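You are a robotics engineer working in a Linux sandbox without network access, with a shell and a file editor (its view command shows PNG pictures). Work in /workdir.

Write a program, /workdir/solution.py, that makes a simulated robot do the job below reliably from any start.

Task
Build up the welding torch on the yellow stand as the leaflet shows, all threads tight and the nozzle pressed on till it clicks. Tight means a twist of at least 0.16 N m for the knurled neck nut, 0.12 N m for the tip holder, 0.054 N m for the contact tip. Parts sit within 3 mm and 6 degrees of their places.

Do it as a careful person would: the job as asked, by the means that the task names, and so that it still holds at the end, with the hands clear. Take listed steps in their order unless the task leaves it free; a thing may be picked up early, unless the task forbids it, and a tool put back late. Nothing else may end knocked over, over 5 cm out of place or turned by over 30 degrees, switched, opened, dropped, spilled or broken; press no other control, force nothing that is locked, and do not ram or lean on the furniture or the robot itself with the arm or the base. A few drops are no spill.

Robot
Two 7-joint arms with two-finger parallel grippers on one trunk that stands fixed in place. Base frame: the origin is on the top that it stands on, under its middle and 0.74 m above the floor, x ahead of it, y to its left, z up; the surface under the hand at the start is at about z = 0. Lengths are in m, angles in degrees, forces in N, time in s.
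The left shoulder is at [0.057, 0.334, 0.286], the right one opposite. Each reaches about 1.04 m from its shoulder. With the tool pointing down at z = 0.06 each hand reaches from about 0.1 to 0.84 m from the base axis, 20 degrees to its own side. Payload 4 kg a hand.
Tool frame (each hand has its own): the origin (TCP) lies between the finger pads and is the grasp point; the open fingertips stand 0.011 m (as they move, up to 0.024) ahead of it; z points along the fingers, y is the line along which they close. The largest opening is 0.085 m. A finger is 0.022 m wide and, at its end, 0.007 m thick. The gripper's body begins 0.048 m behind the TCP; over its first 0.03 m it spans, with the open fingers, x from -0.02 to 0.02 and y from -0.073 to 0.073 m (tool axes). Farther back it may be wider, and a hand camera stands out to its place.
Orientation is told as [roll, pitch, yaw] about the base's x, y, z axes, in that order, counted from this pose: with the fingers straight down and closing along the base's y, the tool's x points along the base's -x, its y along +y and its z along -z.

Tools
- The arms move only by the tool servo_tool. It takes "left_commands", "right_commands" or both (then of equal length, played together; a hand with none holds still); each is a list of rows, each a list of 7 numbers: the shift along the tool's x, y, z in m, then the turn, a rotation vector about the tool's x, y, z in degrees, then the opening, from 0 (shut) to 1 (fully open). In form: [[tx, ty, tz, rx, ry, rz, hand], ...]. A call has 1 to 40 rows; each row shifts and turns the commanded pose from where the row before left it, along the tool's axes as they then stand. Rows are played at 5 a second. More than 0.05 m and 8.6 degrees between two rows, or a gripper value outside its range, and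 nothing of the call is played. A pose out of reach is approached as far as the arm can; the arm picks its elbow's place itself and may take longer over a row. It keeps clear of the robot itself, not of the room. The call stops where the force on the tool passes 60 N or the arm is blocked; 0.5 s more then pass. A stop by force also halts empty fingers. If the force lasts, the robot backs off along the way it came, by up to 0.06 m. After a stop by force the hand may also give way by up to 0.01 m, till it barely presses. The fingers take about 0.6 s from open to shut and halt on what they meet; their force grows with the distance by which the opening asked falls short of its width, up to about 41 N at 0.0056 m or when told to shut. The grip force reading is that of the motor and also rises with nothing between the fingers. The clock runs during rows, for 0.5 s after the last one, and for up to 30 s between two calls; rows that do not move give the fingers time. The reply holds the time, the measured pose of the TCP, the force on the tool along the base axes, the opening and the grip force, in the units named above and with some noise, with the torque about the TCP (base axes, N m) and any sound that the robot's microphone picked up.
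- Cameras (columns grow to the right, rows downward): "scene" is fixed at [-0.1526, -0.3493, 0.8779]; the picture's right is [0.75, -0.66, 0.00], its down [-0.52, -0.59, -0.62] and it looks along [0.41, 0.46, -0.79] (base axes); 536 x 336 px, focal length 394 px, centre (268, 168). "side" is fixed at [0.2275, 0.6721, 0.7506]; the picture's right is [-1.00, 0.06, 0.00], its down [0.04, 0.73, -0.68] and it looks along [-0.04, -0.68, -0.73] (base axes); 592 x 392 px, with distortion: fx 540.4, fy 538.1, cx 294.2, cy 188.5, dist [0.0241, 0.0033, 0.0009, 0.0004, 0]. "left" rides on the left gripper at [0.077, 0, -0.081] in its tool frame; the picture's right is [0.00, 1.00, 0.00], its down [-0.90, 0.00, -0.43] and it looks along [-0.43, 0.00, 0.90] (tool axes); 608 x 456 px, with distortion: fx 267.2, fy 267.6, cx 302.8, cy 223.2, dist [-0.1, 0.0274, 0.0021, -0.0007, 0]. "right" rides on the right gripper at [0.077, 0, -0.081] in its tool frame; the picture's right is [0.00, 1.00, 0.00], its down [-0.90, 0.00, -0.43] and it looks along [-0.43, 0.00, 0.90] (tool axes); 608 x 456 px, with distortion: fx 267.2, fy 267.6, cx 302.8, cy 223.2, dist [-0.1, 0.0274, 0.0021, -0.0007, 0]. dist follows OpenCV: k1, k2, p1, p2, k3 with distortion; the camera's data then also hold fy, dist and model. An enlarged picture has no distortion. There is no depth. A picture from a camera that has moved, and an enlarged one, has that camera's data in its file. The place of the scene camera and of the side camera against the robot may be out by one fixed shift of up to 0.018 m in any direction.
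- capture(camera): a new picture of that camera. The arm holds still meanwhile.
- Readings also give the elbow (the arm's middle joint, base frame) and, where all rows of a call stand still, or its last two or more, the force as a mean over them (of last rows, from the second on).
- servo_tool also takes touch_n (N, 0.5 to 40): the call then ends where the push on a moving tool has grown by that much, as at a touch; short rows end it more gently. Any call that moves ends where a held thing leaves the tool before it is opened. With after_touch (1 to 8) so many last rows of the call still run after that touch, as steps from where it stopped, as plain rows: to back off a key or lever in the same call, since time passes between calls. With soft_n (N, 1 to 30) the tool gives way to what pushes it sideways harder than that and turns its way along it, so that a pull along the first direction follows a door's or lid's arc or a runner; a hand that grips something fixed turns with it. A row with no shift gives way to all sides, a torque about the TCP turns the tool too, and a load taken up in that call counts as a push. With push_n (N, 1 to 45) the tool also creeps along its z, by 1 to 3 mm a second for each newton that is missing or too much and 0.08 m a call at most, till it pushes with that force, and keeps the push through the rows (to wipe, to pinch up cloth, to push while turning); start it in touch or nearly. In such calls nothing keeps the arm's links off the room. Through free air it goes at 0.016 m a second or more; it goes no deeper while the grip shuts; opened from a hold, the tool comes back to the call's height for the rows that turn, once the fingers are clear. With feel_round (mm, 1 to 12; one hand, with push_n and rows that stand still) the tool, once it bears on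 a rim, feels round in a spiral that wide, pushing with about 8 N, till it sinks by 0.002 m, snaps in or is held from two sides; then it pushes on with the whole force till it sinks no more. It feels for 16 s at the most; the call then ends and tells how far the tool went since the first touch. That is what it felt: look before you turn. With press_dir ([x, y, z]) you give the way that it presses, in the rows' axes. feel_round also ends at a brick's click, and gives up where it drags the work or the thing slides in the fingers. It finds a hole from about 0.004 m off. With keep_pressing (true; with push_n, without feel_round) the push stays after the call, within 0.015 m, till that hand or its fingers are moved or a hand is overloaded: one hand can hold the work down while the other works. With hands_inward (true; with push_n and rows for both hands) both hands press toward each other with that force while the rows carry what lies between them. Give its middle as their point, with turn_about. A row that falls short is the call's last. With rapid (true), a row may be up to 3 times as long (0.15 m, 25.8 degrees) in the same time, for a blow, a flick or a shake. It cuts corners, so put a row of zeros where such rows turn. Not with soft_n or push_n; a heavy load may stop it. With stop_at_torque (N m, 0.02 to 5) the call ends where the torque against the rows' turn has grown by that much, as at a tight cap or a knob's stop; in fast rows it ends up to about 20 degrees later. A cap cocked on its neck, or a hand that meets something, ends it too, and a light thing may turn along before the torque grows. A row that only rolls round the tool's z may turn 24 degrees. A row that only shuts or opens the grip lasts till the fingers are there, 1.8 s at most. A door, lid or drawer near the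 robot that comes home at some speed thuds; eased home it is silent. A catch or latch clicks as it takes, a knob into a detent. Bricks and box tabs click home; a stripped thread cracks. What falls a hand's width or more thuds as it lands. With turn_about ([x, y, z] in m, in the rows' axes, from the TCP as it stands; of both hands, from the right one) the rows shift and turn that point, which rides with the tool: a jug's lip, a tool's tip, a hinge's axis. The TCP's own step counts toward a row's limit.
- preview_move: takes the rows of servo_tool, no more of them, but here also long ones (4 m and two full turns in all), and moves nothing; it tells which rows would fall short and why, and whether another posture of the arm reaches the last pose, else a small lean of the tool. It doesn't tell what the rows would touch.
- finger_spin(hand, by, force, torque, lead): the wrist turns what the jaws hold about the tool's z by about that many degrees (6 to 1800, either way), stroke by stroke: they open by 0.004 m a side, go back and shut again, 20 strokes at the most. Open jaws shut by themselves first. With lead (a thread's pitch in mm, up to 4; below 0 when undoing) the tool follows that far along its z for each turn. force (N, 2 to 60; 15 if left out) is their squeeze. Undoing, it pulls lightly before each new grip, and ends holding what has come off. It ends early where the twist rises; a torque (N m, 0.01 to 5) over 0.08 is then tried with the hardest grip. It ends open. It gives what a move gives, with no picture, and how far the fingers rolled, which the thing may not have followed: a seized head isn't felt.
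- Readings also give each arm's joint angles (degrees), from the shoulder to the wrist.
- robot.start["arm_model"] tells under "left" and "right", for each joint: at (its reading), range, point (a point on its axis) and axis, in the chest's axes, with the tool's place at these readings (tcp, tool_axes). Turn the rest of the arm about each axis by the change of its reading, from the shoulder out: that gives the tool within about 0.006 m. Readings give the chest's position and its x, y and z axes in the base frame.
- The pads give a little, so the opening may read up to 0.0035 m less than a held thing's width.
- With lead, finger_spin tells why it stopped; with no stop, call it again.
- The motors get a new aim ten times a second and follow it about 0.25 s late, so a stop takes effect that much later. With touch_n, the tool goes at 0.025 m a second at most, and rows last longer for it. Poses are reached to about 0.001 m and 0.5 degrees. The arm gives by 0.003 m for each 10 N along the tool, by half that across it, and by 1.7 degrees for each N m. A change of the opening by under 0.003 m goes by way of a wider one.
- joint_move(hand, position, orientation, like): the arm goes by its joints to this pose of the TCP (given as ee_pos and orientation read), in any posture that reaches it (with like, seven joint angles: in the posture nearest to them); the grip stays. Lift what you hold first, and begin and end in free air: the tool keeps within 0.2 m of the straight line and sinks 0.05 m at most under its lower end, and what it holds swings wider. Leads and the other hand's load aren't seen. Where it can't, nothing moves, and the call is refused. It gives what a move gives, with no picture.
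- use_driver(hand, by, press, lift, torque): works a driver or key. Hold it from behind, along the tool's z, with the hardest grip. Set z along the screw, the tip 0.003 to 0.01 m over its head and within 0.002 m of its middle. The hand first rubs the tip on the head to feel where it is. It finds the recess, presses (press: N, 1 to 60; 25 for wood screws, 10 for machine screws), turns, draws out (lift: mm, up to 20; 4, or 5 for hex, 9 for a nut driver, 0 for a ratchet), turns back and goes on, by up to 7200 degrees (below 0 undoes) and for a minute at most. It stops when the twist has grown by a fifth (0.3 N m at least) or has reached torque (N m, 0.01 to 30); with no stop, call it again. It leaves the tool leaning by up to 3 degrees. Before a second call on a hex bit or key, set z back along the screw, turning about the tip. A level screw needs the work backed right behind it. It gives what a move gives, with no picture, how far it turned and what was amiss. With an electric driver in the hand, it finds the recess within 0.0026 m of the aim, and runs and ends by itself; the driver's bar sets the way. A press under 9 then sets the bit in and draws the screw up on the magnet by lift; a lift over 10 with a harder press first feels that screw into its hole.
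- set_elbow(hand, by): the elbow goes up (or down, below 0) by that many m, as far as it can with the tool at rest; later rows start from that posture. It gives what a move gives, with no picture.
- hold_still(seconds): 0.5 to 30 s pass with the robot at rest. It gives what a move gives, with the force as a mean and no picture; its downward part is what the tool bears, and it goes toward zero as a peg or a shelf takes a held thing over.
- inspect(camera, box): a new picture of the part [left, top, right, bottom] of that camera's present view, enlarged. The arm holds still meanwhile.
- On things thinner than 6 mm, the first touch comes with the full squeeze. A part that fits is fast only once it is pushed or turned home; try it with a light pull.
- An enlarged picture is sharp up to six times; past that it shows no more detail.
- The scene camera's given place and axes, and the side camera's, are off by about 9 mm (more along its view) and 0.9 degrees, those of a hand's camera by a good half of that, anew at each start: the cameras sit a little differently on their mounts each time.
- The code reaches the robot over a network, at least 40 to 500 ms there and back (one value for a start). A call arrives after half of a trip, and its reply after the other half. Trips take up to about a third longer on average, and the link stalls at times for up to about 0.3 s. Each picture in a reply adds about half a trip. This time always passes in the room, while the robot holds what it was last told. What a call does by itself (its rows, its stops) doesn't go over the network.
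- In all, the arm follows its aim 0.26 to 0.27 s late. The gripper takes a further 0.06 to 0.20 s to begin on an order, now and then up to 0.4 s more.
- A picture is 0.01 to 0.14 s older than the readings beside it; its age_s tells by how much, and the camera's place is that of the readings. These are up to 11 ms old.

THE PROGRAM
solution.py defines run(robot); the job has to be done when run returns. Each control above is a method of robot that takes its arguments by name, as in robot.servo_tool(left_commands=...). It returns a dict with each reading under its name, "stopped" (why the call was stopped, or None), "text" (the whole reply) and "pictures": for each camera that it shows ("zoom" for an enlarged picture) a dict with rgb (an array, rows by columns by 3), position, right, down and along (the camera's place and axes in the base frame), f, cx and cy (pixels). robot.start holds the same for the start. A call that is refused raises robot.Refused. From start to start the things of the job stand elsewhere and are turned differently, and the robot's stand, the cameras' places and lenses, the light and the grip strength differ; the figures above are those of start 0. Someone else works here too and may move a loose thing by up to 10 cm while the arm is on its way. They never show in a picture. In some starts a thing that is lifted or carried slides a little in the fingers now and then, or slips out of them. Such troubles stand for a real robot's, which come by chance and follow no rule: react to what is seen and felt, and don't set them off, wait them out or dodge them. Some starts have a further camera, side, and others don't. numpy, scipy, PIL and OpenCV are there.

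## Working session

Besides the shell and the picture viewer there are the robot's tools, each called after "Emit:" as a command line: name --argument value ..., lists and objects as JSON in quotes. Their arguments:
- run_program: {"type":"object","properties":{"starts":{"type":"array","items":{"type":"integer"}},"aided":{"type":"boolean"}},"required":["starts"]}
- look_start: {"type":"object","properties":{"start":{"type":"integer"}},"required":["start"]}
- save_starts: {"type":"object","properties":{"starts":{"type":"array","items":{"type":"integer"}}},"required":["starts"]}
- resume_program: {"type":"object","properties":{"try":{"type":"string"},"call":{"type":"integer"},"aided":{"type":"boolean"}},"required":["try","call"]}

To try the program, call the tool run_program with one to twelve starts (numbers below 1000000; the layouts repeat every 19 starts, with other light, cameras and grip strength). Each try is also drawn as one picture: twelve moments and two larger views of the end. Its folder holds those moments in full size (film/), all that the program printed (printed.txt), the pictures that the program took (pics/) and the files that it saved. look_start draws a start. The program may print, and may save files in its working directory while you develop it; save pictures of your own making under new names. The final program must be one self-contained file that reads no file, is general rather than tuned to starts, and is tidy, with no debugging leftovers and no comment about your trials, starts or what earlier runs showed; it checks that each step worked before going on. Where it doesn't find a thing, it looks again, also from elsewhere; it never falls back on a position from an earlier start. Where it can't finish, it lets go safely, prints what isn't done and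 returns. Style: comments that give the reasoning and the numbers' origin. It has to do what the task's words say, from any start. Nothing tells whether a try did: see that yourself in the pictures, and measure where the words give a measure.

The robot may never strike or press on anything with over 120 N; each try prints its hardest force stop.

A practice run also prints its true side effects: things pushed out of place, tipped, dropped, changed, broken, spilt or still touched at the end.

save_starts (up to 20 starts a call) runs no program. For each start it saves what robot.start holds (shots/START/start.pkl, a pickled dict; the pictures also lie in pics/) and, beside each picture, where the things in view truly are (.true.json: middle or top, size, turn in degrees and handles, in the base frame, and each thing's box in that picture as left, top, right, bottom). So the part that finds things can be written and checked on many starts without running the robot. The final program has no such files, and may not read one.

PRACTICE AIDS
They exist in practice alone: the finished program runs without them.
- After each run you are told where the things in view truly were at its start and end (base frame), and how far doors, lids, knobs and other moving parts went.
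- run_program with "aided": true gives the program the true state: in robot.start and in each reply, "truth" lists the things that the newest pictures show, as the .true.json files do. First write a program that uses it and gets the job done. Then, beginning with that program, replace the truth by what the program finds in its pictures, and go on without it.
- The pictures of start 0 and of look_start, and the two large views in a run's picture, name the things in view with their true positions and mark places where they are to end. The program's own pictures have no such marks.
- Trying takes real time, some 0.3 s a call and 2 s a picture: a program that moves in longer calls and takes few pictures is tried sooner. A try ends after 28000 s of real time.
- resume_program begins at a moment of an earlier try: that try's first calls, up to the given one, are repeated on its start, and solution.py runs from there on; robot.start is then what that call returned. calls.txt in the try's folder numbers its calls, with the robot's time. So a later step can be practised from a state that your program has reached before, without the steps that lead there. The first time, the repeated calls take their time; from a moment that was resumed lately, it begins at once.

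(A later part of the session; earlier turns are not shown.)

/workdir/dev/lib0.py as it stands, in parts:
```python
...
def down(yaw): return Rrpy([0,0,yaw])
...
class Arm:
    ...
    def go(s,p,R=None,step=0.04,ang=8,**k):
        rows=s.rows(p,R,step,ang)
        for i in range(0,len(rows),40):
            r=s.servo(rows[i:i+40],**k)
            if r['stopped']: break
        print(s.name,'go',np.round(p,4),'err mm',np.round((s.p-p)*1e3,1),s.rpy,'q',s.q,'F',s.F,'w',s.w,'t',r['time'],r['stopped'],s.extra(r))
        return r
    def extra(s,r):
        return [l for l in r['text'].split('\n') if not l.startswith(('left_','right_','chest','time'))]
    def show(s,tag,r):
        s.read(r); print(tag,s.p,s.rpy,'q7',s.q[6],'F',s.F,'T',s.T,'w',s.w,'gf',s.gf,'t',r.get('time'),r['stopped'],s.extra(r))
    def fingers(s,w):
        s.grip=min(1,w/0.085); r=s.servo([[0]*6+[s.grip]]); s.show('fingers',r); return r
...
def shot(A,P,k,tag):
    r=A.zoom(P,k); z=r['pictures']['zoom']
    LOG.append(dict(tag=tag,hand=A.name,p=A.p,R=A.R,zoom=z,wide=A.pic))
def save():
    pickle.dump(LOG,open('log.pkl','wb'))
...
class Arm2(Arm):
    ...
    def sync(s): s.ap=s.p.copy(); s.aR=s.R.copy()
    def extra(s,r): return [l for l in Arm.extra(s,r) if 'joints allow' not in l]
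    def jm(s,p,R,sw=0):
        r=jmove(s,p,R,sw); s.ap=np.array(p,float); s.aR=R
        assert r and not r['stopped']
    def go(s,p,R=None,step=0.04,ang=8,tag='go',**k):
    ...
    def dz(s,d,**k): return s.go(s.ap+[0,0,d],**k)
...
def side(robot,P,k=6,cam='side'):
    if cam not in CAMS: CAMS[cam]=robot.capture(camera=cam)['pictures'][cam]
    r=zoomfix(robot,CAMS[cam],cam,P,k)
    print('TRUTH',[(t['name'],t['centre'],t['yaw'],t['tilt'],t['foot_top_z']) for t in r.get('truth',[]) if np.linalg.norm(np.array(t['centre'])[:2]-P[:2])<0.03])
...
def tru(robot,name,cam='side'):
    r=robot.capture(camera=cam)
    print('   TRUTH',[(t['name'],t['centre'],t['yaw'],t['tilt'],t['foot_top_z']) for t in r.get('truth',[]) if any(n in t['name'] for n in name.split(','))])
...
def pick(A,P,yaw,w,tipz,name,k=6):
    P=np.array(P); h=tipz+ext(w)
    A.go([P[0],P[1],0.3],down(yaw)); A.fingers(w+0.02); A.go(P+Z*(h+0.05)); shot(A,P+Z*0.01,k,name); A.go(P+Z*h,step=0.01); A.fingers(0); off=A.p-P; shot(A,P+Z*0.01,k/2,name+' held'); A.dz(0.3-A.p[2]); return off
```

```bash
cd /workdir/dev; cat src/*.py; cat mk.sh; cat u.py; cat tr.py
```

```text
import itertools

import cv2
import numpy as np
from numpy.linalg import norm
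from scipy.optimize import least_squares
from scipy.spatial import ConvexHull
from scipy.spatial.transform import Rotation


# ---------------------------------------------------------------- geometry

MM = 0.001
UP = np.array([0.0, 0.0, 1.0])
FINGERS_DOWN = np.diag([-1.0, 1.0, -1.0])   # tool axes at orientation [0, 0, 0]


def unit(v):
    return v / np.maximum(norm(v, axis=-1, keepdims=True), 1e-12)


def turn(axis, degrees):
    """Rotation matrix about "x", "y", "z" or a vector."""
    if isinstance(axis, str):
        axis = np.eye(3)["xyz".index(axis)]
    return rotation(unit(axis) * np.radians(degrees))


def rotation(rotvec):
    return cv2.Rodrigues(np.asarray(rotvec, float))[0]


def rotvec(matrix):
    return Rotation.from_matrix(matrix).as_rotvec()


def angle(a, b):
    return np.degrees(np.arccos(np.clip(unit(a) @ unit(b), -1, 1)))


def swing(a, b):
    """The least rotation that takes direction a to direction b."""
    return turn(np.cross(a, b), angle(a, b))


def heading(v):
    return np.degrees(np.arctan2(v[1], v[0]))


def wrap(degrees, period=360):
    return (degrees + period / 2) % period - period / 2


class Pose:
    """A place p and axes R; called on points, it takes them to the outer frame."""

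    def __init__(self, p=(0, 0, 0), R=np.eye(3)):
        self.p, self.R = np.array(p, float), np.array(R, float)

    def __call__(self, points):
        return np.asarray(points) @ self.R.T + self.p

    def __matmul__(self, other):
        return Pose(self(other.p), self.R @ other.R)

    @property
    def axis(self):
        return self.R[:, 2]

    def inv(self):
        return Pose(-self.p @ self.R, self.R.T)

    def moved(self, shift):
        return Pose(self.p + shift, self.R)

    def nudged(self, step):
        """Shifted by step[:3] (mm) and turned by step[3:] (degrees), in its own axes."""
        return self @ Pose(step[:3] * MM, rotation(np.radians(step[3:])))


def ring(radius, z, sides=36):
    a = np.arange(sides) * 2 * np.pi / sides
    return np.c_[radius * np.cos(a), radius * np.sin(a), np.full(sides, z)]


def lathe(*profile, sides=36):
    """Corners of a turned body, from (radius, height) pairs."""
    return np.vstack([ring(r, z, sides) for r, z in profile])


def oblong(half_x, half_y, z):
    return np.array([[half_x, half_y, z], [-half_x, half_y, z],
                     [-half_x, -half_y, z], [half_x, -half_y, z]], float)


def slab(half_x, half_y, bottom, top):
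    return np.vstack([oblong(half_x, half_y, bottom), oblong(half_x, half_y, top)])


class Shape:
    """A union of convex bodies (corners in mm), and the rims of holes in their flat ends.

    One description serves for outlines, for edge fitting and for clearances.
    """

    def __init__(self, bodies, rims=(), spacing=1.0):
        self.bodies = [np.asarray(b, float) * MM for b in bodies]
        self.corners = np.vstack(self.bodies)
        self.height = self.corners[:, 2].max()
        self.radius = norm(self.corners[:, :2], axis=1).max()
        self.middle = UP * self.height / 2
        self.planes, edges = [], []
        for body in self.bodies:
            hull = ConvexHull(body)
            self.planes.append(np.unique(hull.equations.round(7), axis=0))
            normals = hull.equations[:, :3]
            for face, neighbours in enumerate(hull.neighbors):
                for corner, other in enumerate(neighbours):
                    if other > face and normals[face] @ normals[other] < 0.9999:
                        a, b = body[np.delete(hull.simplices[face], corner)]
                        edges.append((a, b, normals[face], normals[other]))
        for rim in rims:
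            rim = rim * MM
            face = UP if rim[0, 2] > 0 else -UP
            edges += [(a, b, face, face) for a, b in zip(rim, np.roll(rim, 1, axis=0))]
        samples = []
        for a, b, first, second in edges:
            n = max(1, round(norm(b - a) / (spacing * MM)))
            samples += [(a + (b - a) * (i + 0.5) / n, unit(b - a), first, second)
                        for i in range(n)]
        self.points, self.tangents, self.first, self.second = np.transpose(samples, (1, 0, 2))
        bend = np.sum(self.first * self.second, axis=1)
        self.sharp = (bend < np.cos(np.radians(30))) | (bend > 0.9999)   # creases and rims

    def hides(self, points, eye):
        """Which of the points the shape hides from the eye (all in its own frame)."""
        hidden = np.zeros(len(points), bool)
        rays = eye - points
        for planes in self.planes:
            # 0.05 mm of slack keeps a body from hiding its own surface.
            height = points @ planes[:, :3].T + planes[:, 3] + 0.05 * MM
            rate = rays @ planes[:, :3].T + 1e-15
            cut = -height / rate
            enter = np.where(rate < 0, cut, 0).max(axis=1)
            leave = np.where(rate > 0, cut, 1).min(axis=1)
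            hidden |= np.maximum(enter, 0) < np.minimum(leave, 1)
        return hidden

    def edges(self, eye):
        """Points and tangents of the outline and the creases that show from the eye."""
        rays = eye - self.points
        first = np.sum(rays * self.first, axis=1) > 0
        second = np.sum(rays * self.second, axis=1) > 0
        chosen = np.flatnonzero((first != second) | (self.sharp & first))
        chosen = chosen[~self.hides(self.points[chosen], eye)]
        return self.points[chosen], self.tangents[chosen]

    def distance(self, points):
        """Distance of points from the shape; never too large, and negative inside."""
        return np.min([(points @ p[:, :3].T + p[:, 3]).max(axis=-1) for p in self.planes], axis=0)


# ---------------------------------------------------------------- pictures

class View:
    """A picture and its camera; mount is the camera's true pose in its told axes."""

    def __init__(self, picture, mount=Pose()):
        self.rgb = picture["rgb"]
        self.size = np.array(self.rgb.shape[1::-1])
        axes = np.column_stack([picture["right"], picture["down"], picture["along"]])
        self.told = Pose(picture["position"], Rotation.from_matrix(axes).as_matrix())
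        self.pose = self.told @ mount
        self.focal = np.array([picture["f"], picture.get("fy", picture["f"])], float)
        self.centre = np.array([picture["cx"], picture["cy"]], float) - PIXOFF
        self.dist = np.array(picture.get("dist", np.zeros(5)), float)
        self.colour = colours(self.rgb)
        sharp = cv2.GaussianBlur(np.float32(self.rgb), (0, 0), 0.8)
        level = cv2.blur(sharp.mean(axis=2), (15, 15)) + 20
        self.sharp, self.level = sharp, level

    def pixels(self, points, pose=None):
        """Where points of the base frame show; those out of the lens's field land far off."""
        local = (pose or self.pose).inv()(points)
        xy = local[..., :2] / np.maximum(local[..., 2:], 1e-3)
        if self.dist.any():
            k1, k2, p1, p2, k3 = self.dist
            x, y = np.moveaxis(np.clip(xy, -2, 2), -1, 0)
            r2 = np.minimum(x * x + y * y, 3)
            skew = np.stack([2 * p1 * x * y + p2 * (r2 + 2 * x * x),
                             2 * p2 * x * y + p1 * (r2 + 2 * y * y)], axis=-1)
            xy = xy * (1 + k1 * r2 + k2 * r2 ** 2 + k3 * r2 ** 3)[..., None] + skew
        return xy * self.focal + self.centre

    def on_level(self, pixels, z):
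        """Where the rays of these pixels meet the level z."""
        xy = (np.reshape(pixels, (-1, 1, 2)) - self.centre) / self.focal
        xy = cv2.undistortPoints(xy, np.eye(3), self.dist)[:, 0]
        rays = np.c_[xy, np.ones(len(xy))] @ self.pose.R.T
        return self.pose.p + rays * (z - self.pose.p[2]) / np.minimum(rays[:, 2:], -1e-3)

    def inside(self, pixels, border=2):
        return np.all((pixels >= border) & (pixels < self.size - 1 - border), axis=-1)

    def scale(self, point):
        """Pixels to the mm at this point."""
        return self.focal[0] * MM / max((point - self.pose.p) @ self.pose.axis, 0.01)

    def sample(self, image, pixels):
        u, v = np.moveaxis(np.float32(pixels), -1, 0)
        return cv2.remap(image, u, v, cv2.INTER_LINEAR, borderMode=cv2.BORDER_REPLICATE)

    def outline(self, shape, pose):
        """The mask of the pixels that the shape covers."""
        mask = np.zeros(self.rgb.shape[:2], np.uint8)
        for body in shape.bodies:
            corners = np.clip(self.pixels(pose(body)), -5000, 5000)
            hull = cv2.convexHull(np.int32(np.round(corners * 8)))
            cv2.fillConvexPoly(mask, hull, 1, shift=3)
        return mask > 0
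PIXOFF=0.0

def colours(rgb):
    """Log brightness, log red over green and log blue over green.

    Shade changes the first alone; exposure and colour cast add a constant to each.
    """
    log = np.log(cv2.GaussianBlur(np.float32(rgb), (0, 0), 0.8) + 8)   # 8: above the grain
    red, green, blue = cv2.split(log)
    return cv2.merge([(red + green) / 2, red - green, blue - green])


class Edges:
    """The edges that a shape should show in a view, and the search for them in the picture."""

    def __init__(self, view, shape, pose, screens=()):
        points, tangents = shape.edges(pose.inv()(view.pose.p))
        keep = view.inside(view.pixels(pose(points)), 4)
        for other, place in screens:
            back = place.inv()
            keep &= ~other.hides(back(pose(points)), back(view.pose.p))
        self.view, self.points = view, points[keep]
        self.share = keep.mean()
        self.at = view.pixels(pose(self.points))
        along = unit(view.pixels(pose(self.points + tangents[keep] * 1e-4)) - self.at)
        self.normals = along[:, ::-1] * [1, -1]

    def strength(self, at):
        """Change of colour per pixel across each edge at these places (points, n, 2)."""
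        step = self.normals[:, None]
        view = self.view
        change = view.sample(view.sharp, at + step) - view.sample(view.sharp, at - step)
        # A change of hue counts three times, since shadows and gleams have little of it.
        change = 3 * change - 2 * change.mean(axis=-1, keepdims=True)
        return norm(change, axis=-1) / (2 * np.sqrt(3) * view.sample(view.level, at))

    def best_shift(self, reach):
        """The shift within reach (pixels) that lays the most of the edges on true ones."""
        best = np.zeros(2)
        for span, step in ((reach, max(1.5, reach / 30)), (2, 0.5)):
            grid = np.arange(-span, span + step / 2, step)
            shifts = best + np.array(list(itertools.product(grid, grid)))
            score = np.tanh(self.strength(self.at[:, None] + shifts) / CLEAR_EDGE).mean(axis=0)
            best = shifts[score.argmax()]
        return best

    def match(self, reach, shift=0):
        """For each point the likeliest true edge within reach across it, and a weight."""
        offsets = np.arange(-reach - 0.5, reach + 0.75, 0.5)
        start = self.at + shift
        s = self.strength(start[:, None] + offsets[:, None] * self.normals[:, None])
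        before, here, after = s[:, :-2], s[:, 1:-1], s[:, 2:]
        offsets = offsets[1:-1]
        merit = np.tanh(here / CLEAR_EDGE) ** 2 * ((here >= before) & (here > after))
        i = np.arange(len(s)), (merit * np.exp(-(offsets / reach) ** 2)).argmax(axis=1)
        bulge = np.maximum(2 * here[i] - before[i] - after[i], 1e-6)
        found = offsets[i[1]] + np.clip(0.25 * (after[i] - before[i]) / bulge, -0.25, 0.25)
        return start + found[:, None] * self.normals, merit[i]


CLEAR_EDGE = 0.05   # log units a pixel; the bench's mottling and the grain stay near 0.01
#!/bin/bash
cat /workdir/dev/src/*.py > /workdir/dev/sol.py
import pickle,numpy as np,cv2,json,glob
from PIL import Image
np.set_printoptions(precision=4,suppress=True,linewidth=170)
def mont(ims,n,out='/workdir/dev/m.png',W=1800,labels=None):
    w=max(i.shape[1] for i in ims);h=max(i.shape[0] for i in ims)
    M=np.zeros((h*((len(ims)+n-1)//n),w*n,3),np.uint8)
    for k,i in enumerate(ims):
        i=np.ascontiguousarray(i).copy()
        if i.ndim==2: i=np.dstack([i]*3)
        if labels: cv2.putText(i,str(labels[k]),(3,int(14*max(1,w*n/W))),0,0.5*max(1,w*n/W),(255,255,0),1,cv2.LINE_AA)
        M[k//n*h:k//n*h+i.shape[0],k%n*w:k%n*w+i.shape[1]]=i
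    if M.shape[1]>W: M=cv2.resize(M,None,fx=W/M.shape[1],fy=W/M.shape[1],interpolation=cv2.INTER_AREA)
    Image.fromarray(M).save(out)
def loadpic(f):
    d=json.load(open(f[:-4]+'.json')); d={k:(np.array(v) if isinstance(v,list) else v) for k,v in d.items()}
    d['rgb']=np.array(Image.open(f).convert('RGB')); return d
def overlay(view,edges,k=1,col=(0,255,255)):
    im=cv2.resize(view.rgb,None,fx=k,fy=k,interpolation=cv2.INTER_CUBIC) if k!=1 else view.rgb.copy()
    for e in (edges if isinstance(edges,list) else [edges]):
        for u,v in (e.at+0.5)*k-0.5:
            if 0<=u<im.shape[1]-1 and 0<=v<im.shape[0]-1: im[int(round(v)),int(round(u))]=col
    return im
import json,glob,pickle,sys
def truth(s):
    T={}
    for f in glob.glob(f'/workdir/shots/{s}/pics/*.true.json'):
        for t in json.load(open(f))['things']: T[t['name']]=t
    return T
if __name__=='__main__':
  for s in range(20):
    T=truth(s); st=pickle.load(open(f'/workdir/shots/{s}/start.pkl','rb'))
    print('---',s,st['left_ee_pos'],st['right_ee_pos'],st['chest position'],list(st['pictures']),st['arm_model']['left']['point'][0],st['arm_model']['right']['point'][0])
    for n,t in sorted(T.items()): print('  ',n,{k:v for k,v in t.items() if k not in('name','box')})
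```

View /workdir/start0/pics/000_scene.png

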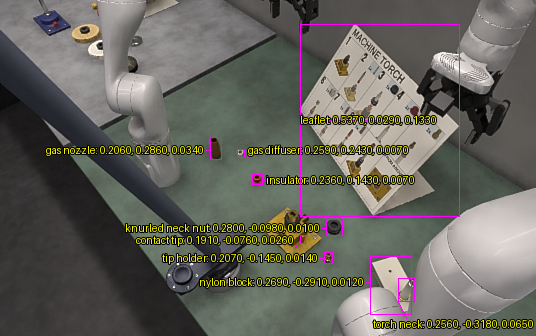

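View /workdir/dev/m_scene.png

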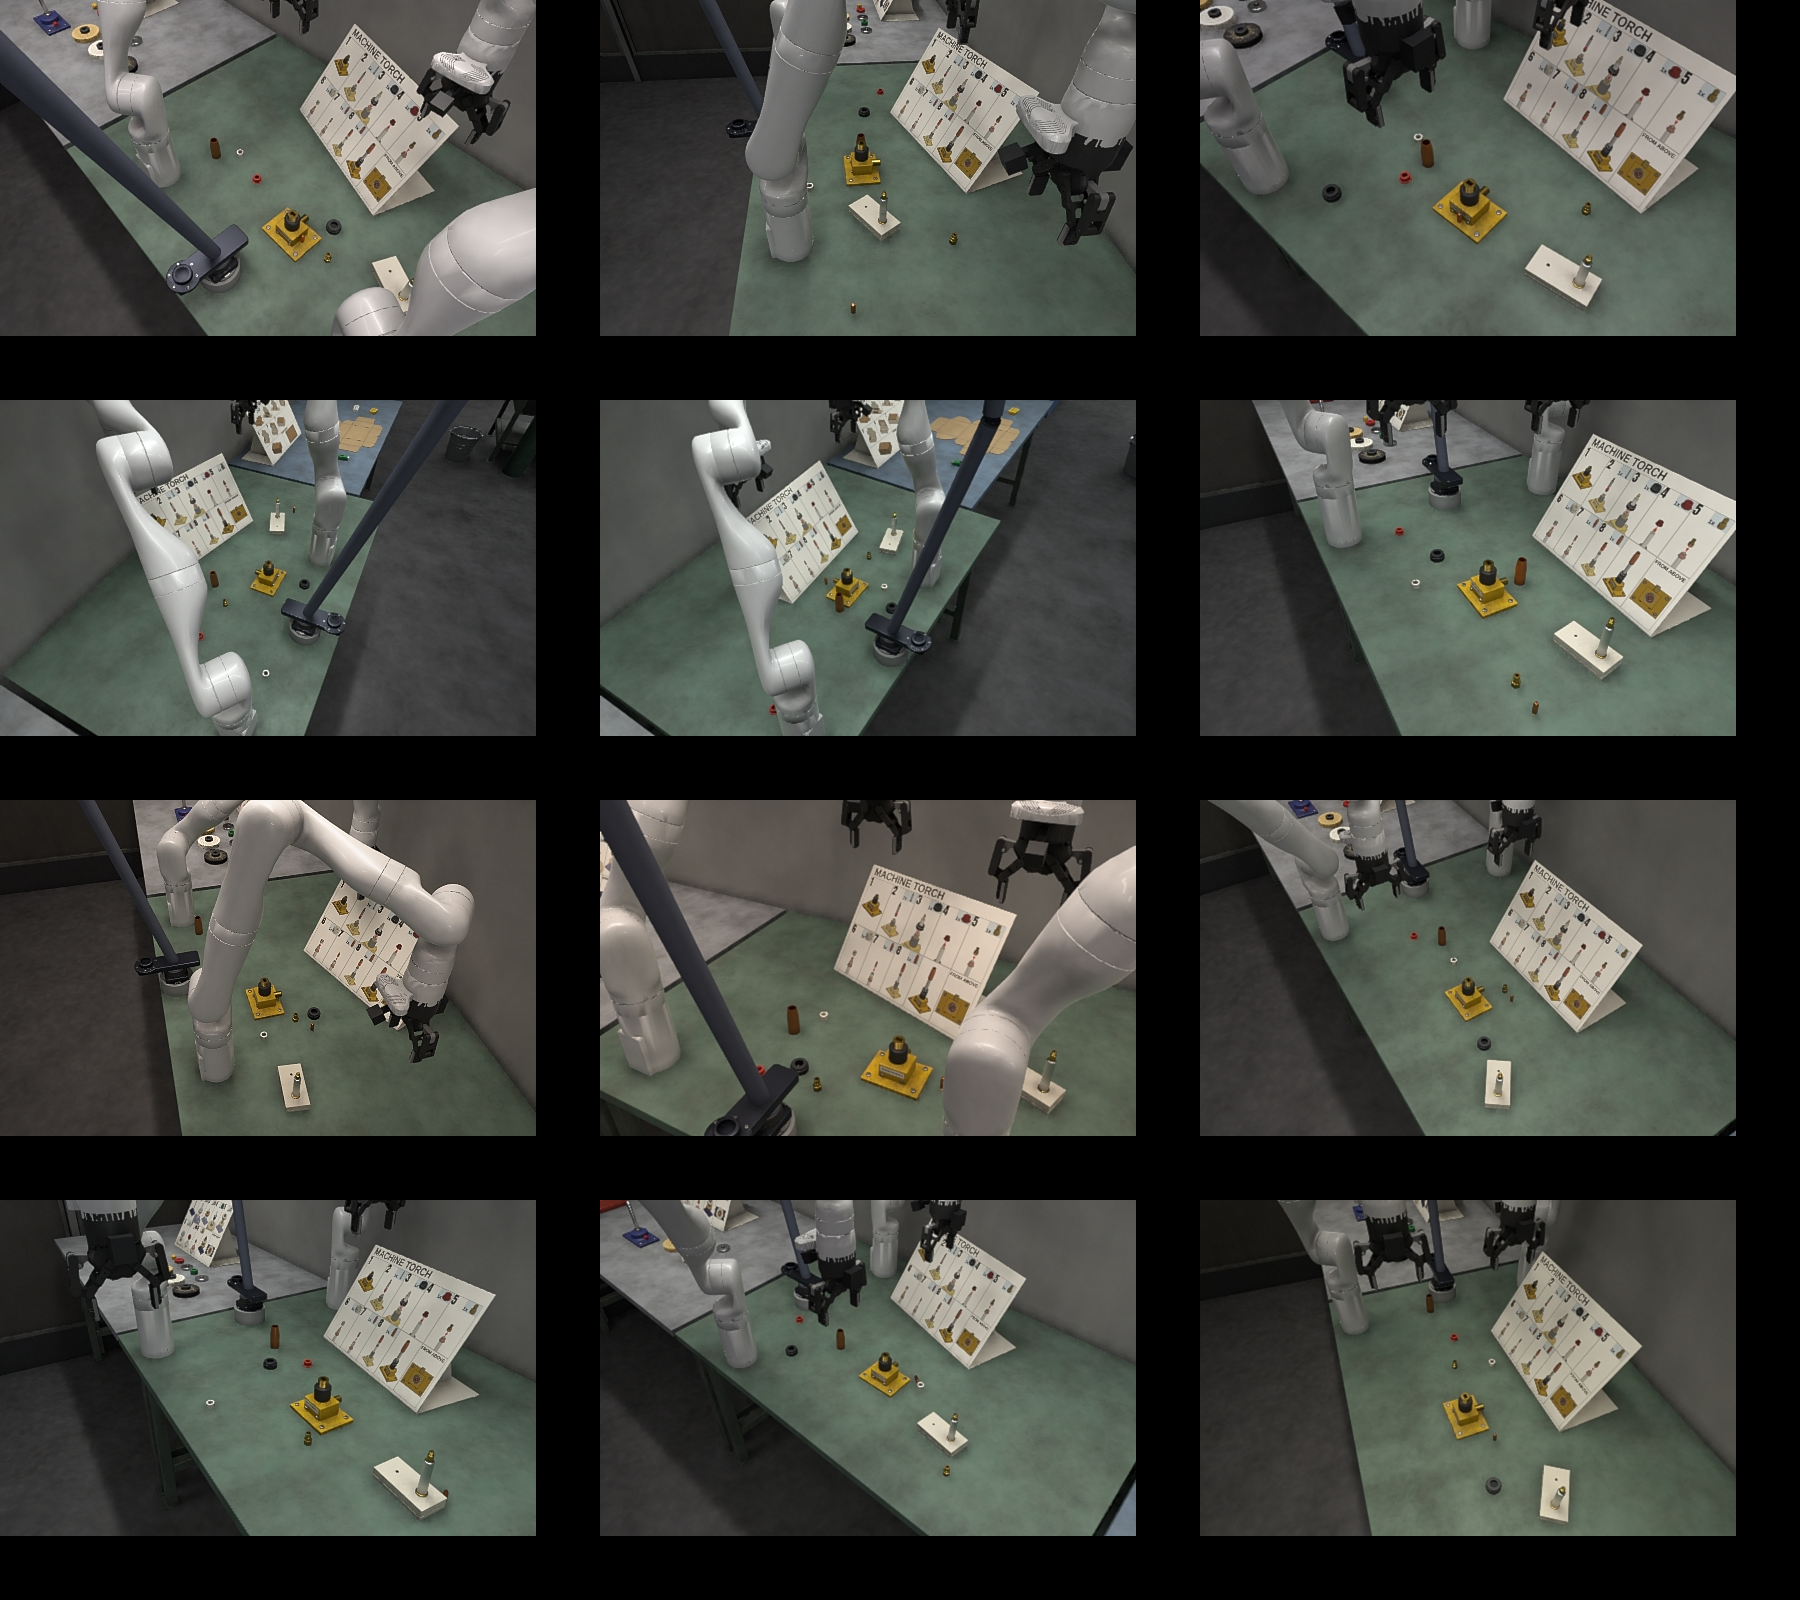

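```bash
cd /workdir; tail -30 runs/009_start2/printed.txt; tail -5 runs/009_start2/calls.txt; python3 dev/tr.py | head -30
```

```text
go err [ 0.  -0.6 10.3] [ 0.4396 -0.11    0.1993] [0.1, 0.0, -160.1] F [ 0.4 -0.5  0.6] T [-0.04, -0.01, -0.02] w 0.0203 gf 31.6 sw 7 q7 -16.2 t 383.6 ["stopped in row 12 (right hand): the force on the tool changed by as much as was asked; the commanded pose now lies on the row's line, as far along as "]
   TRUTH [('insulator', [0.44, -0.11, 0.179], -115.0, 0, [0.172, 0.186])]
fingers [ 0.4395 -0.11    0.1993] [0.1, 0.0, -160.1] F [ 0.   0.9 -0.4] T [-0.03, -0.01, 0.01] w 0.0403 gf 0.1 sw 7 q7 -16.2 t 386.4 []
go err [-0.8  1.   0.1] [ 0.4388 -0.109   0.2594] [0.0, 0.1, -160.1] F [ 0.3 -0.5 -0.2] T [-0.01, 0.01, 0.02] w 0.0403 gf 0.0 sw 7 q7 -15.2 t 387.8 []
TRUTH [('torch neck', [0.44, -0.11, 0.138], 0.0, 0, [0.083, 0.193]), ('insulator', [0.44, -0.11, 0.179], -115.0, 0, [0.172, 0.186]), ('knurled neck nut', [0.44, -0.11, 0.098], -126.0, 0, [0.088, 0.107])]
go err [-0.1 -0.5 -0.2] [ 0.4395 -0.1105  0.3091] [0.0, 0.1, -160.1] F [-0.1  0.4 -0.2] T [0.02, -0.01, 0.02] w 0.0403 gf 0.1 sw 6 q7 -14.4 t 391.2 []
go err [-5.9 -4.7 -0.7] [0.6061 0.0413 0.2993] [-0.3, -0.1, -179.3] F [-0.1  0.2  0.5] T [0.0, 0.02, 0.05] w 0.0403 gf 0.1 sw 41 q7 -33.6 t 393.9 ['right hand out of reach, approached as far as the arm can: row 6 (row 6: joint 4 at its end (1 is at the shoulder); short by 0.008 m and 1.0 degrees)']
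fingers [0.6061 0.041  0.2997] [-0.3, -0.1, -179.3] F [ 0.2 -0.1 -0.7] T [-0.03, -0.03, -0.03] w 0.0324 gf 0.1 sw 20 q7 -33.6 t 395.2 []
go err [0.8 0.1 2.3] [0.6128 0.0461 0.0909] [-0.3, -0.1, -179.4] F [-0.5  0.7  1.8] T [0.01, 0.0, 0.01] w 0.0324 gf 0.0 sw 5 q7 -34.3 t 397.6 []
go err [ 0.8 -1.   1.3] [0.6128 0.045  0.0399] [-0.3, -0.2, -179.4] F [-0.2 -0.6 -0.2] T [0.0, 0.0, 0.03] w 0.0324 gf 0.1 sw 4 q7 -34.2 t 400.5 []
fingers [0.6127 0.0452 0.0402] [-0.3, -0.1, -179.4] F [0.3 0.2 0.7] T [-0.01, 0.0, -0.02] w 0.012 gf 31.7 sw 4 q7 -34.3 t 402.0 []
go err [-1.5 -1.3 -9.8] [0.6105 0.0447 0.2886] [-0.4, -0.1, -179.3] F [ 0.4  0.3 -0.3] T [-0.05, -0.01, -0.04] w 0.012 gf 31.8 sw 53 q7 -33.5 t 405.6 ['right hand out of reach, approached as far as the arm can: row 7 (row 7: joint 4 at its end (1 is at the shoulder); short by 0.011 m and 0.0 degrees)']
go err [ 1.1  2.3 -1.7] [ 0.4415 -0.1083  0.3085] [-0.3, -0.2, -179.4] F [ 0.1  0.4 -0.1] T [0.0, 0.01, 0.01] w 0.012 gf 32.0 sw 1 q7 -28.7 t 408.6 []
go err [ 1.6  1.5 -1. ] [ 0.442  -0.1091  0.2362] [-0.2, 0.1, -179.4] F [ 0.1  0.6 -0.1] T [-0.01, 0.03, 0.0] w 0.012 gf 32.1 sw 1 q7 -28.8 t 409.8 []
   TRUTH [('tip holder', [0.441, -0.109, 0.21], 160.0, 0, [0.196, 0.224])]
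go err [ 1.3  1.2 11. ] [ 0.4417 -0.1094  0.2312] [-0.1, 0.2, -179.4] F [0.7 0.1 0.1] T [-0.01, 0.01, 0.0] w 0.012 gf 31.5 sw 1 q7 -28.9 t 413.2 ["stopped in row 5 (right hand): the force on the tool changed by as much as was asked; the commanded pose now lies on the row's line, as far along as t"]
TRUTH [('torch neck', [0.44, -0.11, 0.138], 0.0, 0, [0.083, 0.193]), ('insulator', [0.44, -0.109, 0.179], -115.0, 0, [0.172, 0.186]), ('knurled neck nut', [0.44, -0.11, 0.098], -126.0, 0, [0.088, 0.107]), ('tip holder', [0.441, -0.109, 0.205], 160.0, 0, [0.191, 0.219])]
spin [ 0.4398 -0.109   0.2299] [-0.1, 0.0, 0.8] F [ 0.5  0.5 -0.7] T [0.02, -0.01, 0.01] w 0.0186 gf 0.0 sw -38 q7 -175.6 t 438.7 ['fingers rolled: 360.0', 'strokes: 3']
['fingers rolled: 360.0', 'strokes: 3']
   TRUTH [('tip holder', [0.44, -0.11, 0.204], 162.0, 0, [0.19, 0.218])]
spin [ 0.4396 -0.1083  0.2285] [-0.2, -0.1, 1.0] F [-0.1  0.2  0.5] T [0.0, 0.03, -0.02] w 0.0186 gf 0.1 sw -39 q7 -175.4 t 472.1 ['fingers rolled: 360.0', 'strokes: 3']
['fingers rolled: 360.0', 'strokes: 3']
   TRUTH [('tip holder', [0.44, -0.11, 0.202], 165.0, 0, [0.188, 0.216])]
spin [ 0.4394 -0.1084  0.2274] [-0.2, -0.2, 0.8] F [ 0.6 -0.4  0.6] T [0.0, 0.01, -0.02] w 0.0186 gf 0.1 sw -39 q7 -175.6 t 505.8 ['fingers rolled: 360.0', 'strokes: 3']
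['fingers rolled: 360.0', 'strokes: 3']
   TRUTH [('tip holder', [0.44, -0.11, 0.201], 166.0, 0, [0.187, 0.215])]
spin [ 0.4391 -0.108   0.2261] [-0.1, -0.4, 1.2] F [-0.7 -0.1  0. ] T [0.01, 0.0, -0.01] w 0.0191 gf 0.0 sw -38 q7 -175.3 t 539.1 ['fingers rolled: 360.0', 'strokes: 3']
['fingers rolled: 360.0', 'strokes: 3']
   TRUTH [('tip holder', [0.44, -0.11, 0.2], 168.0, 0, [0.186, 0.214])]
TRUTH [('torch neck', [0.44, -0.11, 0.138], -2.0, 0, [0.083, 0.193]), ('insulator', [0.44, -0.11, 0.179], -118.0, 0, [0.172, 0.186]), ('knurled neck nut', [0.44, -0.11, 0.098], -126.0, 0, [0.088, 0.107]), ('tip holder', [0.44, -0.11, 0.2], 168.0, 0, [0.186, 0.214])]
220 505.8 s finger_spin
221 506.1 s capture
222 539.1 s finger_spin
223 539.5 s capture
224 540.1 s inspect
--- 0 [0.4069, 0.2138, 0.3751] [0.4161, -0.1959, 0.3496] [0.0001, -0.0001, 0.2858] ['scene', 'right', 'left', 'side'] [0.06, 0.33, -0.1283] [0.06, -0.33, -0.1283]
   contact tip {'centre': [0.191, -0.076, 0.026], 'size': [0.01, 0.01, 0.032], 'yaw': 65.0, 'tilt': 0, 'foot_top_z': [0.01, 0.042]}
   gas diffuser {'centre': [0.259, 0.243, 0.007], 'size': [0.019, 0.019, 0.014], 'yaw': 4.0, 'tilt': 0, 'foot_top_z': [0.0, 0.014]}
   gas nozzle {'centre': [0.206, 0.286, 0.034], 'size': [0.027, 0.027, 0.067], 'yaw': -100.0, 'tilt': 0, 'foot_top_z': [0.0, 0.067]}
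   insulator {'centre': [0.236, 0.143, 0.007], 'size': [0.027, 0.027, 0.014], 'yaw': -139.0, 'tilt': 0, 'foot_top_z': [0.0, 0.014]}
   knurled neck nut {'centre': [0.28, -0.098, 0.01], 'size': [0.038, 0.038, 0.019], 'yaw': 39.0, 'tilt': 0, 'foot_top_z': [0.0, 0.019]}
   leaflet {'centre': [0.537, 0.029, 0.133], 'size': [0.42, 0.193, 0.265], 'yaw': -108.0, 'tilt': 0, 'foot_top_z': [0.0, 0.265]}
   nylon block {'centre': [0.269, -0.291, 0.012], 'size': [0.12, 0.06, 0.024], 'yaw': -115.0, 'tilt': 0, 'foot_top_z': [0.0, 0.024]}
   tip holder {'centre': [0.207, -0.145, 0.014], 'size': [0.016, 0.018, 0.028], 'yaw': -62.0, 'tilt': 0, 'foot_top_z': [0.0, 0.028]}
   torch neck {'centre': [0.256, -0.318, 0.065], 'size': [0.022, 0.022, 0.11], 'yaw': -115.0, 'tilt': 0, 'foot_top_z': [0.01, 0.12]}
--- 1 [0.4545, -0.0702, 0.3789] [0.4471, -0.5755, 0.3296] [-0.0001, 0.0001, 0.2858] ['scene', 'right', 'left', 'side'] [0.06, 0.33, -0.1283] [0.06, -0.33, -0.1283]
   contact tip {'centre': [0.18, -0.51, 0.016], 'size': [0.01, 0.01, 0.032], 'yaw': -113.0, 'tilt': 0, 'foot_top_z': [0.0, 0.032]}
   gas diffuser {'centre': [0.099, -0.149, 0.007], 'size': [0.019, 0.019, 0.014], 'yaw': -76.0, 'tilt': 0, 'foot_top_z': [0.0, 0.014]}
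   gas nozzle {'centre': [0.246, -0.015, 0.034], 'size': [0.027, 0.027, 0.067], 'yaw': -68.0, 'tilt': 0, 'foot_top_z': [0.0, 0.067]}
   insulator {'centre': [0.351, 0.323, 0.007], 'size': [0.027, 0.027, 0.014], 'yaw': 93.0, 'tilt': 0, 'foot_top_z': [0.0, 0.014]}
   knurled neck nut {'centre': [0.279, 0.191, 0.01], 'size': [0.038, 0.038, 0.019], 'yaw': 56.0, 'tilt': 0, 'foot_top_z': [0.0, 0.019]}
   leaflet {'centre': [0.523, 0.02, 0.133], 'size': [0.42, 0.193, 0.265], 'yaw': -71.0, 'tilt': 0, 'foot_top_z': [0.0, 0.265]}
   tip holder {'centre': [0.423, -0.36, 0.014], 'size': [0.016, 0.018, 0.028], 'yaw': -38.0, 'tilt': 0, 'foot_top_z': [0.0, 0.028]}
   torch neck {'centre': [0.268, -0.299, 0.065], 'size': [0.022, 0.022, 0.11], 'yaw': -56.0, 'tilt': 0, 'foot_top_z': [0.01, 0.12]}
--- 2 [0.4428, 0.1246, 0.3037] [0.4091, -0.2098, 0.3488] [-0.0001, -0.0001, 0.2857] ['scene', 'right', 'left', 'side'] [0.06, 0.33, -0.1283] [0.06, -0.33, -0.1283]
   contact tip {'centre': [0.445, -0.145, 0.026], 'size': [0.01, 0.01, 0.032], 'yaw': -161.0, 'tilt': 0, 'foot_top_z': [0.01, 0.042]}
   gas diffuser {'centre': [0.224, -0.041, 0.007], 'size': [0.019, 0.019, 0.014], 'yaw': 152.0, 'tilt': 0, 'foot_top_z': [0.0, 0.014]}
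   gas nozzle {'centre': [0.287, -0.074, 0.034], 'size': [0.027, 0.027, 0.067], 'yaw': -143.0, 'tilt': 0, 'foot_top_z': [0.0, 0.067]}
   insulator {'centre': [0.282, -0.137, 0.007], 'size': [0.027, 0.027, 0.014], 'yaw': -116.0, 'tilt': 0, 'foot_top_z': [0.0, 0.014]}
   knurled neck nut {'centre': [0.202, -0.266, 0.01], 'size': [0.038, 0.038, 0.019], 'yaw': -85.0, 'tilt': 0, 'foot_top_z': [0.0, 0.019]}
   leaflet {'centre': [0.506, 0.246, 0.133], 'size': [0.42, 0.193, 0.265], 'yaw': -11.0, 'tilt': 0, 'foot_top_z': [0.0, 0.265]}
   nylon block {'centre': [0.659, -0.108, 0.012], 'size': [0.12, 0.06, 0.024], 'yaw': 7.0, 'tilt': 0, 'foot_top_z': [0.0, 0.024]}
   tip holder {'centre': [0.612, 0.046, 0.014], 'size': [0.016, 0.018, 0.028], 'yaw': 160.0, 'tilt': 0, 'foot_top_z': [0.0, 0.028]}
   torch neck {'centre': [0.689, -0.104, 0.065], 'size': [0.022, 0.022, 0.11], 'yaw': 7.0, 'tilt': 0, 'foot_top_z': [0.01, 0.12]}
--- 3 [0.5427, -0.0313, 0.323] [0.4256, -0.4587, 0.3885] [-0.0001, 0.0001, 0.2858] ['scene', 'right', 'left', 'side'] [0.06, 0.33, -0.1283] [0.06, -0.33, -0.1283]Traceback (most recent call last):
  File "/workdir/dev/tr.py", line 11, in <module>
    for n,t in sorted(T.items()): print('  ',n,{k:v for k,v in t.items() if k not in('name','box')})
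                                  ~~~~~^^^^^^^^^^^^^^^^^^^^^^^^^^^^^^^^^^^^^^^^^^^^^^^^^^^^^^^^^^^^^
BrokenPipeError: [Errno 32] Broken pipe
```

```bash
cd /workdir/dev; cat > t8.py <<'E'
def run(robot):
    A=Arm2(robot,'right')
    for i in range(3):
        r=robot.finger_spin(hand='right',by=360,force=15,torque=0.2,lead=1.25); A.show('spin',r); print(A.extra(r)); print({k:v for k,v in r.items() if not k.startswith(('left','right','chest','text','truth','pictures'))}); tru(robot,'holder')
        if r['stopped'] or r.get('fingers rolled',360)<350: break
    A.sync(); A.fingers(0.04);A.dz(0.06); shot(A,S+Z*0.2,5,'holder done'); side(robot,S+Z*0.19);A.dz(0.04)
    A.jm([0.3,-0.1,0.33],down(220))
    off=pick(A,[0.2237,-0.041,0],220,0.019,0.004,'diffuser')
    A.go(S+off+Z*0.27);A.go(S+off+Z*0.218); shot(A,S+Z*0.215,3,'dif over'); tru(robot,'dif')
    A.go(S+off+Z*0.17,step=0.003,touch_n=2); shot(A,S+Z*0.2,3,'dif on'); tru(robot,'dif')
    A.fingers(0.04);A.dz(0.06); shot(A,S+Z*0.2,5,'dif done'); side(robot,S+Z*0.2);A.dz(0.04)
    off=pick(A,[0.445,-0.145,0.01],260,0.010,0.016,'tip')
    A.go(S+off+Z*0.27);A.go(S+off+Z*0.218); shot(A,S+Z*0.215,3,'tip over'); tru(robot,'contact')
    A.go(S+off+Z*0.19,step=0.002,touch_n=2); shot(A,S+Z*0.215,3,'tip on'); side(robot,S+Z*0.21)
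    save()
E
cat lib0.py t8.py > ../solution.py
```

```text
(no output)
```

Emit:
resume_program --try "009_start2" --call 224 --aided true

```text
start 2: the program ran to its end; ended at 690 s after 56 calls; force stops 1, the hardest at 77 N; side effects: none; picture: runs/010_start2/film.png
truly, at the start (base frame, m): torch neck middle [0.689, -0.104, 0.065], turned 7.0 degrees; insulator middle [0.282, -0.137, 0.007], turned -116.0 degrees; gas diffuser middle [0.224, -0.041, 0.007], turned 152.0 degrees; knurled neck nut middle [0.202, -0.266, 0.01], turned -85.0 degrees; tip holder middle [0.612, 0.046, 0.014], turned 160.0 degrees; contact tip middle [0.445, -0.145, 0.026], turned -161.0 degrees; gas nozzle middle [0.287, -0.074, 0.034], turned -143.0 degrees; leaflet middle [0.506, 0.246, 0.133], turned -11.0 degrees; nylon block middle [0.659, -0.108, 0.012], turned 7.0 degrees
truly, at the end (base frame, m): torch neck middle [0.44, -0.11, 0.138], turned -2.0 degrees; insulator middle [0.44, -0.11, 0.179], turned -118.0 degrees; gas diffuser middle [0.44, -0.109, 0.205], turned 146.0 degrees; knurled neck nut middle [0.44, -0.11, 0.098], turned -126.0 degrees; tip holder middle [0.44, -0.11, 0.2], turned 147.0 degrees; contact tip middle [0.445, -0.145, 0.026], turned -161.0 degrees; gas nozzle middle [0.287, -0.074, 0.034], turned -143.0 degrees; nylon block middle [0.659, -0.108, 0.012], turned 7.0 degrees; leaflet middle [0.506, 0.246, 0.133], turned -11.0 degrees
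lator', [0.44, -0.11, 0.179], -119.0, 0, [0.172, 0.186]), ('gas diffuser', [0.44, -0.11, 0.205], 146.0, 0, [0.198, 0.212]), ('knurled neck nut', [0.44, -0.11, 0.098], -126.0, 0, [0.088, 0.107]), ('tip holder', [0.44, -0.11, 0.2], 146.0, 0, [0.186, 0.214])]
go err [ 0.5 -0.9  0.4] [ 0.4404 -0.1108  0.3269] [0.0, 0.0, -140.1] F [ 0.4 -0.2  0.7] T [0.02, -0.02, -0.02] w 0.0403 gf 0.1 sw -2 q7 12.9 t 667.2 []
go err [-0.6 -0.2 -0.2] [ 0.4444 -0.1452  0.2998] [0.2, 0.0, -99.8] F [-0.4  0.1 -0.2] T [-0.01, -0.03, 0.02] w 0.0403 gf 0.0 sw 1 q7 55.4 t 669.2 []
fingers [ 0.4444 -0.1453  0.2999] [0.2, 0.0, -100.0] F [-0.1 -1.  -0.3] T [0.01, -0.01, 0.0] w 0.0305 gf 0.0 sw 1 q7 55.3 t 670.7 []
go err [ 3.4  1.8 11.6] [ 0.4484 -0.1432  0.1122] [0.7, 1.4, -99.8] F [-2.8 -0.4 23.6] T [0.62, 0.0, 0.04] w 0.0305 gf 0.0 sw 1 q7 57.4 t 672.5 []
go err [ 4.4  2.3 59.5] [ 0.4494 -0.1427  0.1101] [1.0, 3.1, -99.6] F [-1.2 -1.5  0.6] T [0.01, 0.07, 0.0] w 0.0308 gf 0.4 sw 1 q7 58.9 t 675.1 ['stops so far: 1, the hardest at 77 N', 'stopped in row 4 (right hand): the force on the tool passed its limit at 77 N (the readings are from after the stop); the commanded pose is now the me']
fingers [ 0.4502 -0.1419  0.1109] [1.3, 2.7, -99.6] F [-0.6 -0.3  0.7] T [0.03, 0.03, -0.01] w 0.0001 gf 25.8 sw 0 q7 58.3 t 676.7 ['stops so far: 1, the hardest at 77 N']
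go err [0.8 1.4 0.7] [ 0.4502 -0.1413  0.2999] [1.3, 2.7, -99.6] F [-0.2  0.2 -0.2] T [0.01, 0.03, -0.01] w 0.0001 gf 25.6 sw 1 q7 56.2 t 679.8 ['stops so far: 1, the hardest at 77 N']
go err [0.6 1.9 0.6] [ 0.4455 -0.1048  0.3715] [1.3, 2.7, -99.5] F [-0.1  0.4  0.1] T [0.03, 0.02, -0.04] w 0.0001 gf 25.9 sw 2 q7 50.8 t 681.2 ['stops so far: 1, the hardest at 77 N']
go err [0.6 2.4 0.2] [ 0.4455 -0.1043  0.3191] [1.2, 2.7, -99.6] F [-0.3  0.7 -0.3] T [0.03, 0.05, -0.03] w 0.0001 gf 26.0 sw 2 q7 51.6 t 682.5 ['stops so far: 1, the hardest at 77 N']
   TRUTH [('contact tip', [0.445, -0.145, 0.026], -161.0, 0, [0.01, 0.042])]
go err [ 0.4  1.8 -0.2] [ 0.4453 -0.1049  0.2907] [1.2, 2.7, -99.6] F [0.7 0.2 0.4] T [0.01, 0.01, 0.02] w 0.0001 gf 25.5 sw 1 q7 51.7 t 688.0 ['stops so far: 1, the hardest at 77 N']
TRUTH [('torch neck', [0.44, -0.11, 0.138], -2.0, 0, [0.083, 0.193]), ('insulator', [0.44, -0.11, 0.179], -118.0, 0, [0.172, 0.186]), ('gas diffuser', [0.44, -0.109, 0.205], 146.0, 0, [0.198, 0.212]), ('knurled neck nut', [0.44, -0.11, 0.098], -126.0, 0, [0.088, 0.107]), ('tip holder', [0.44, -0.11, 0.2], 147.0, 0, [0.186, 0.214])]
```

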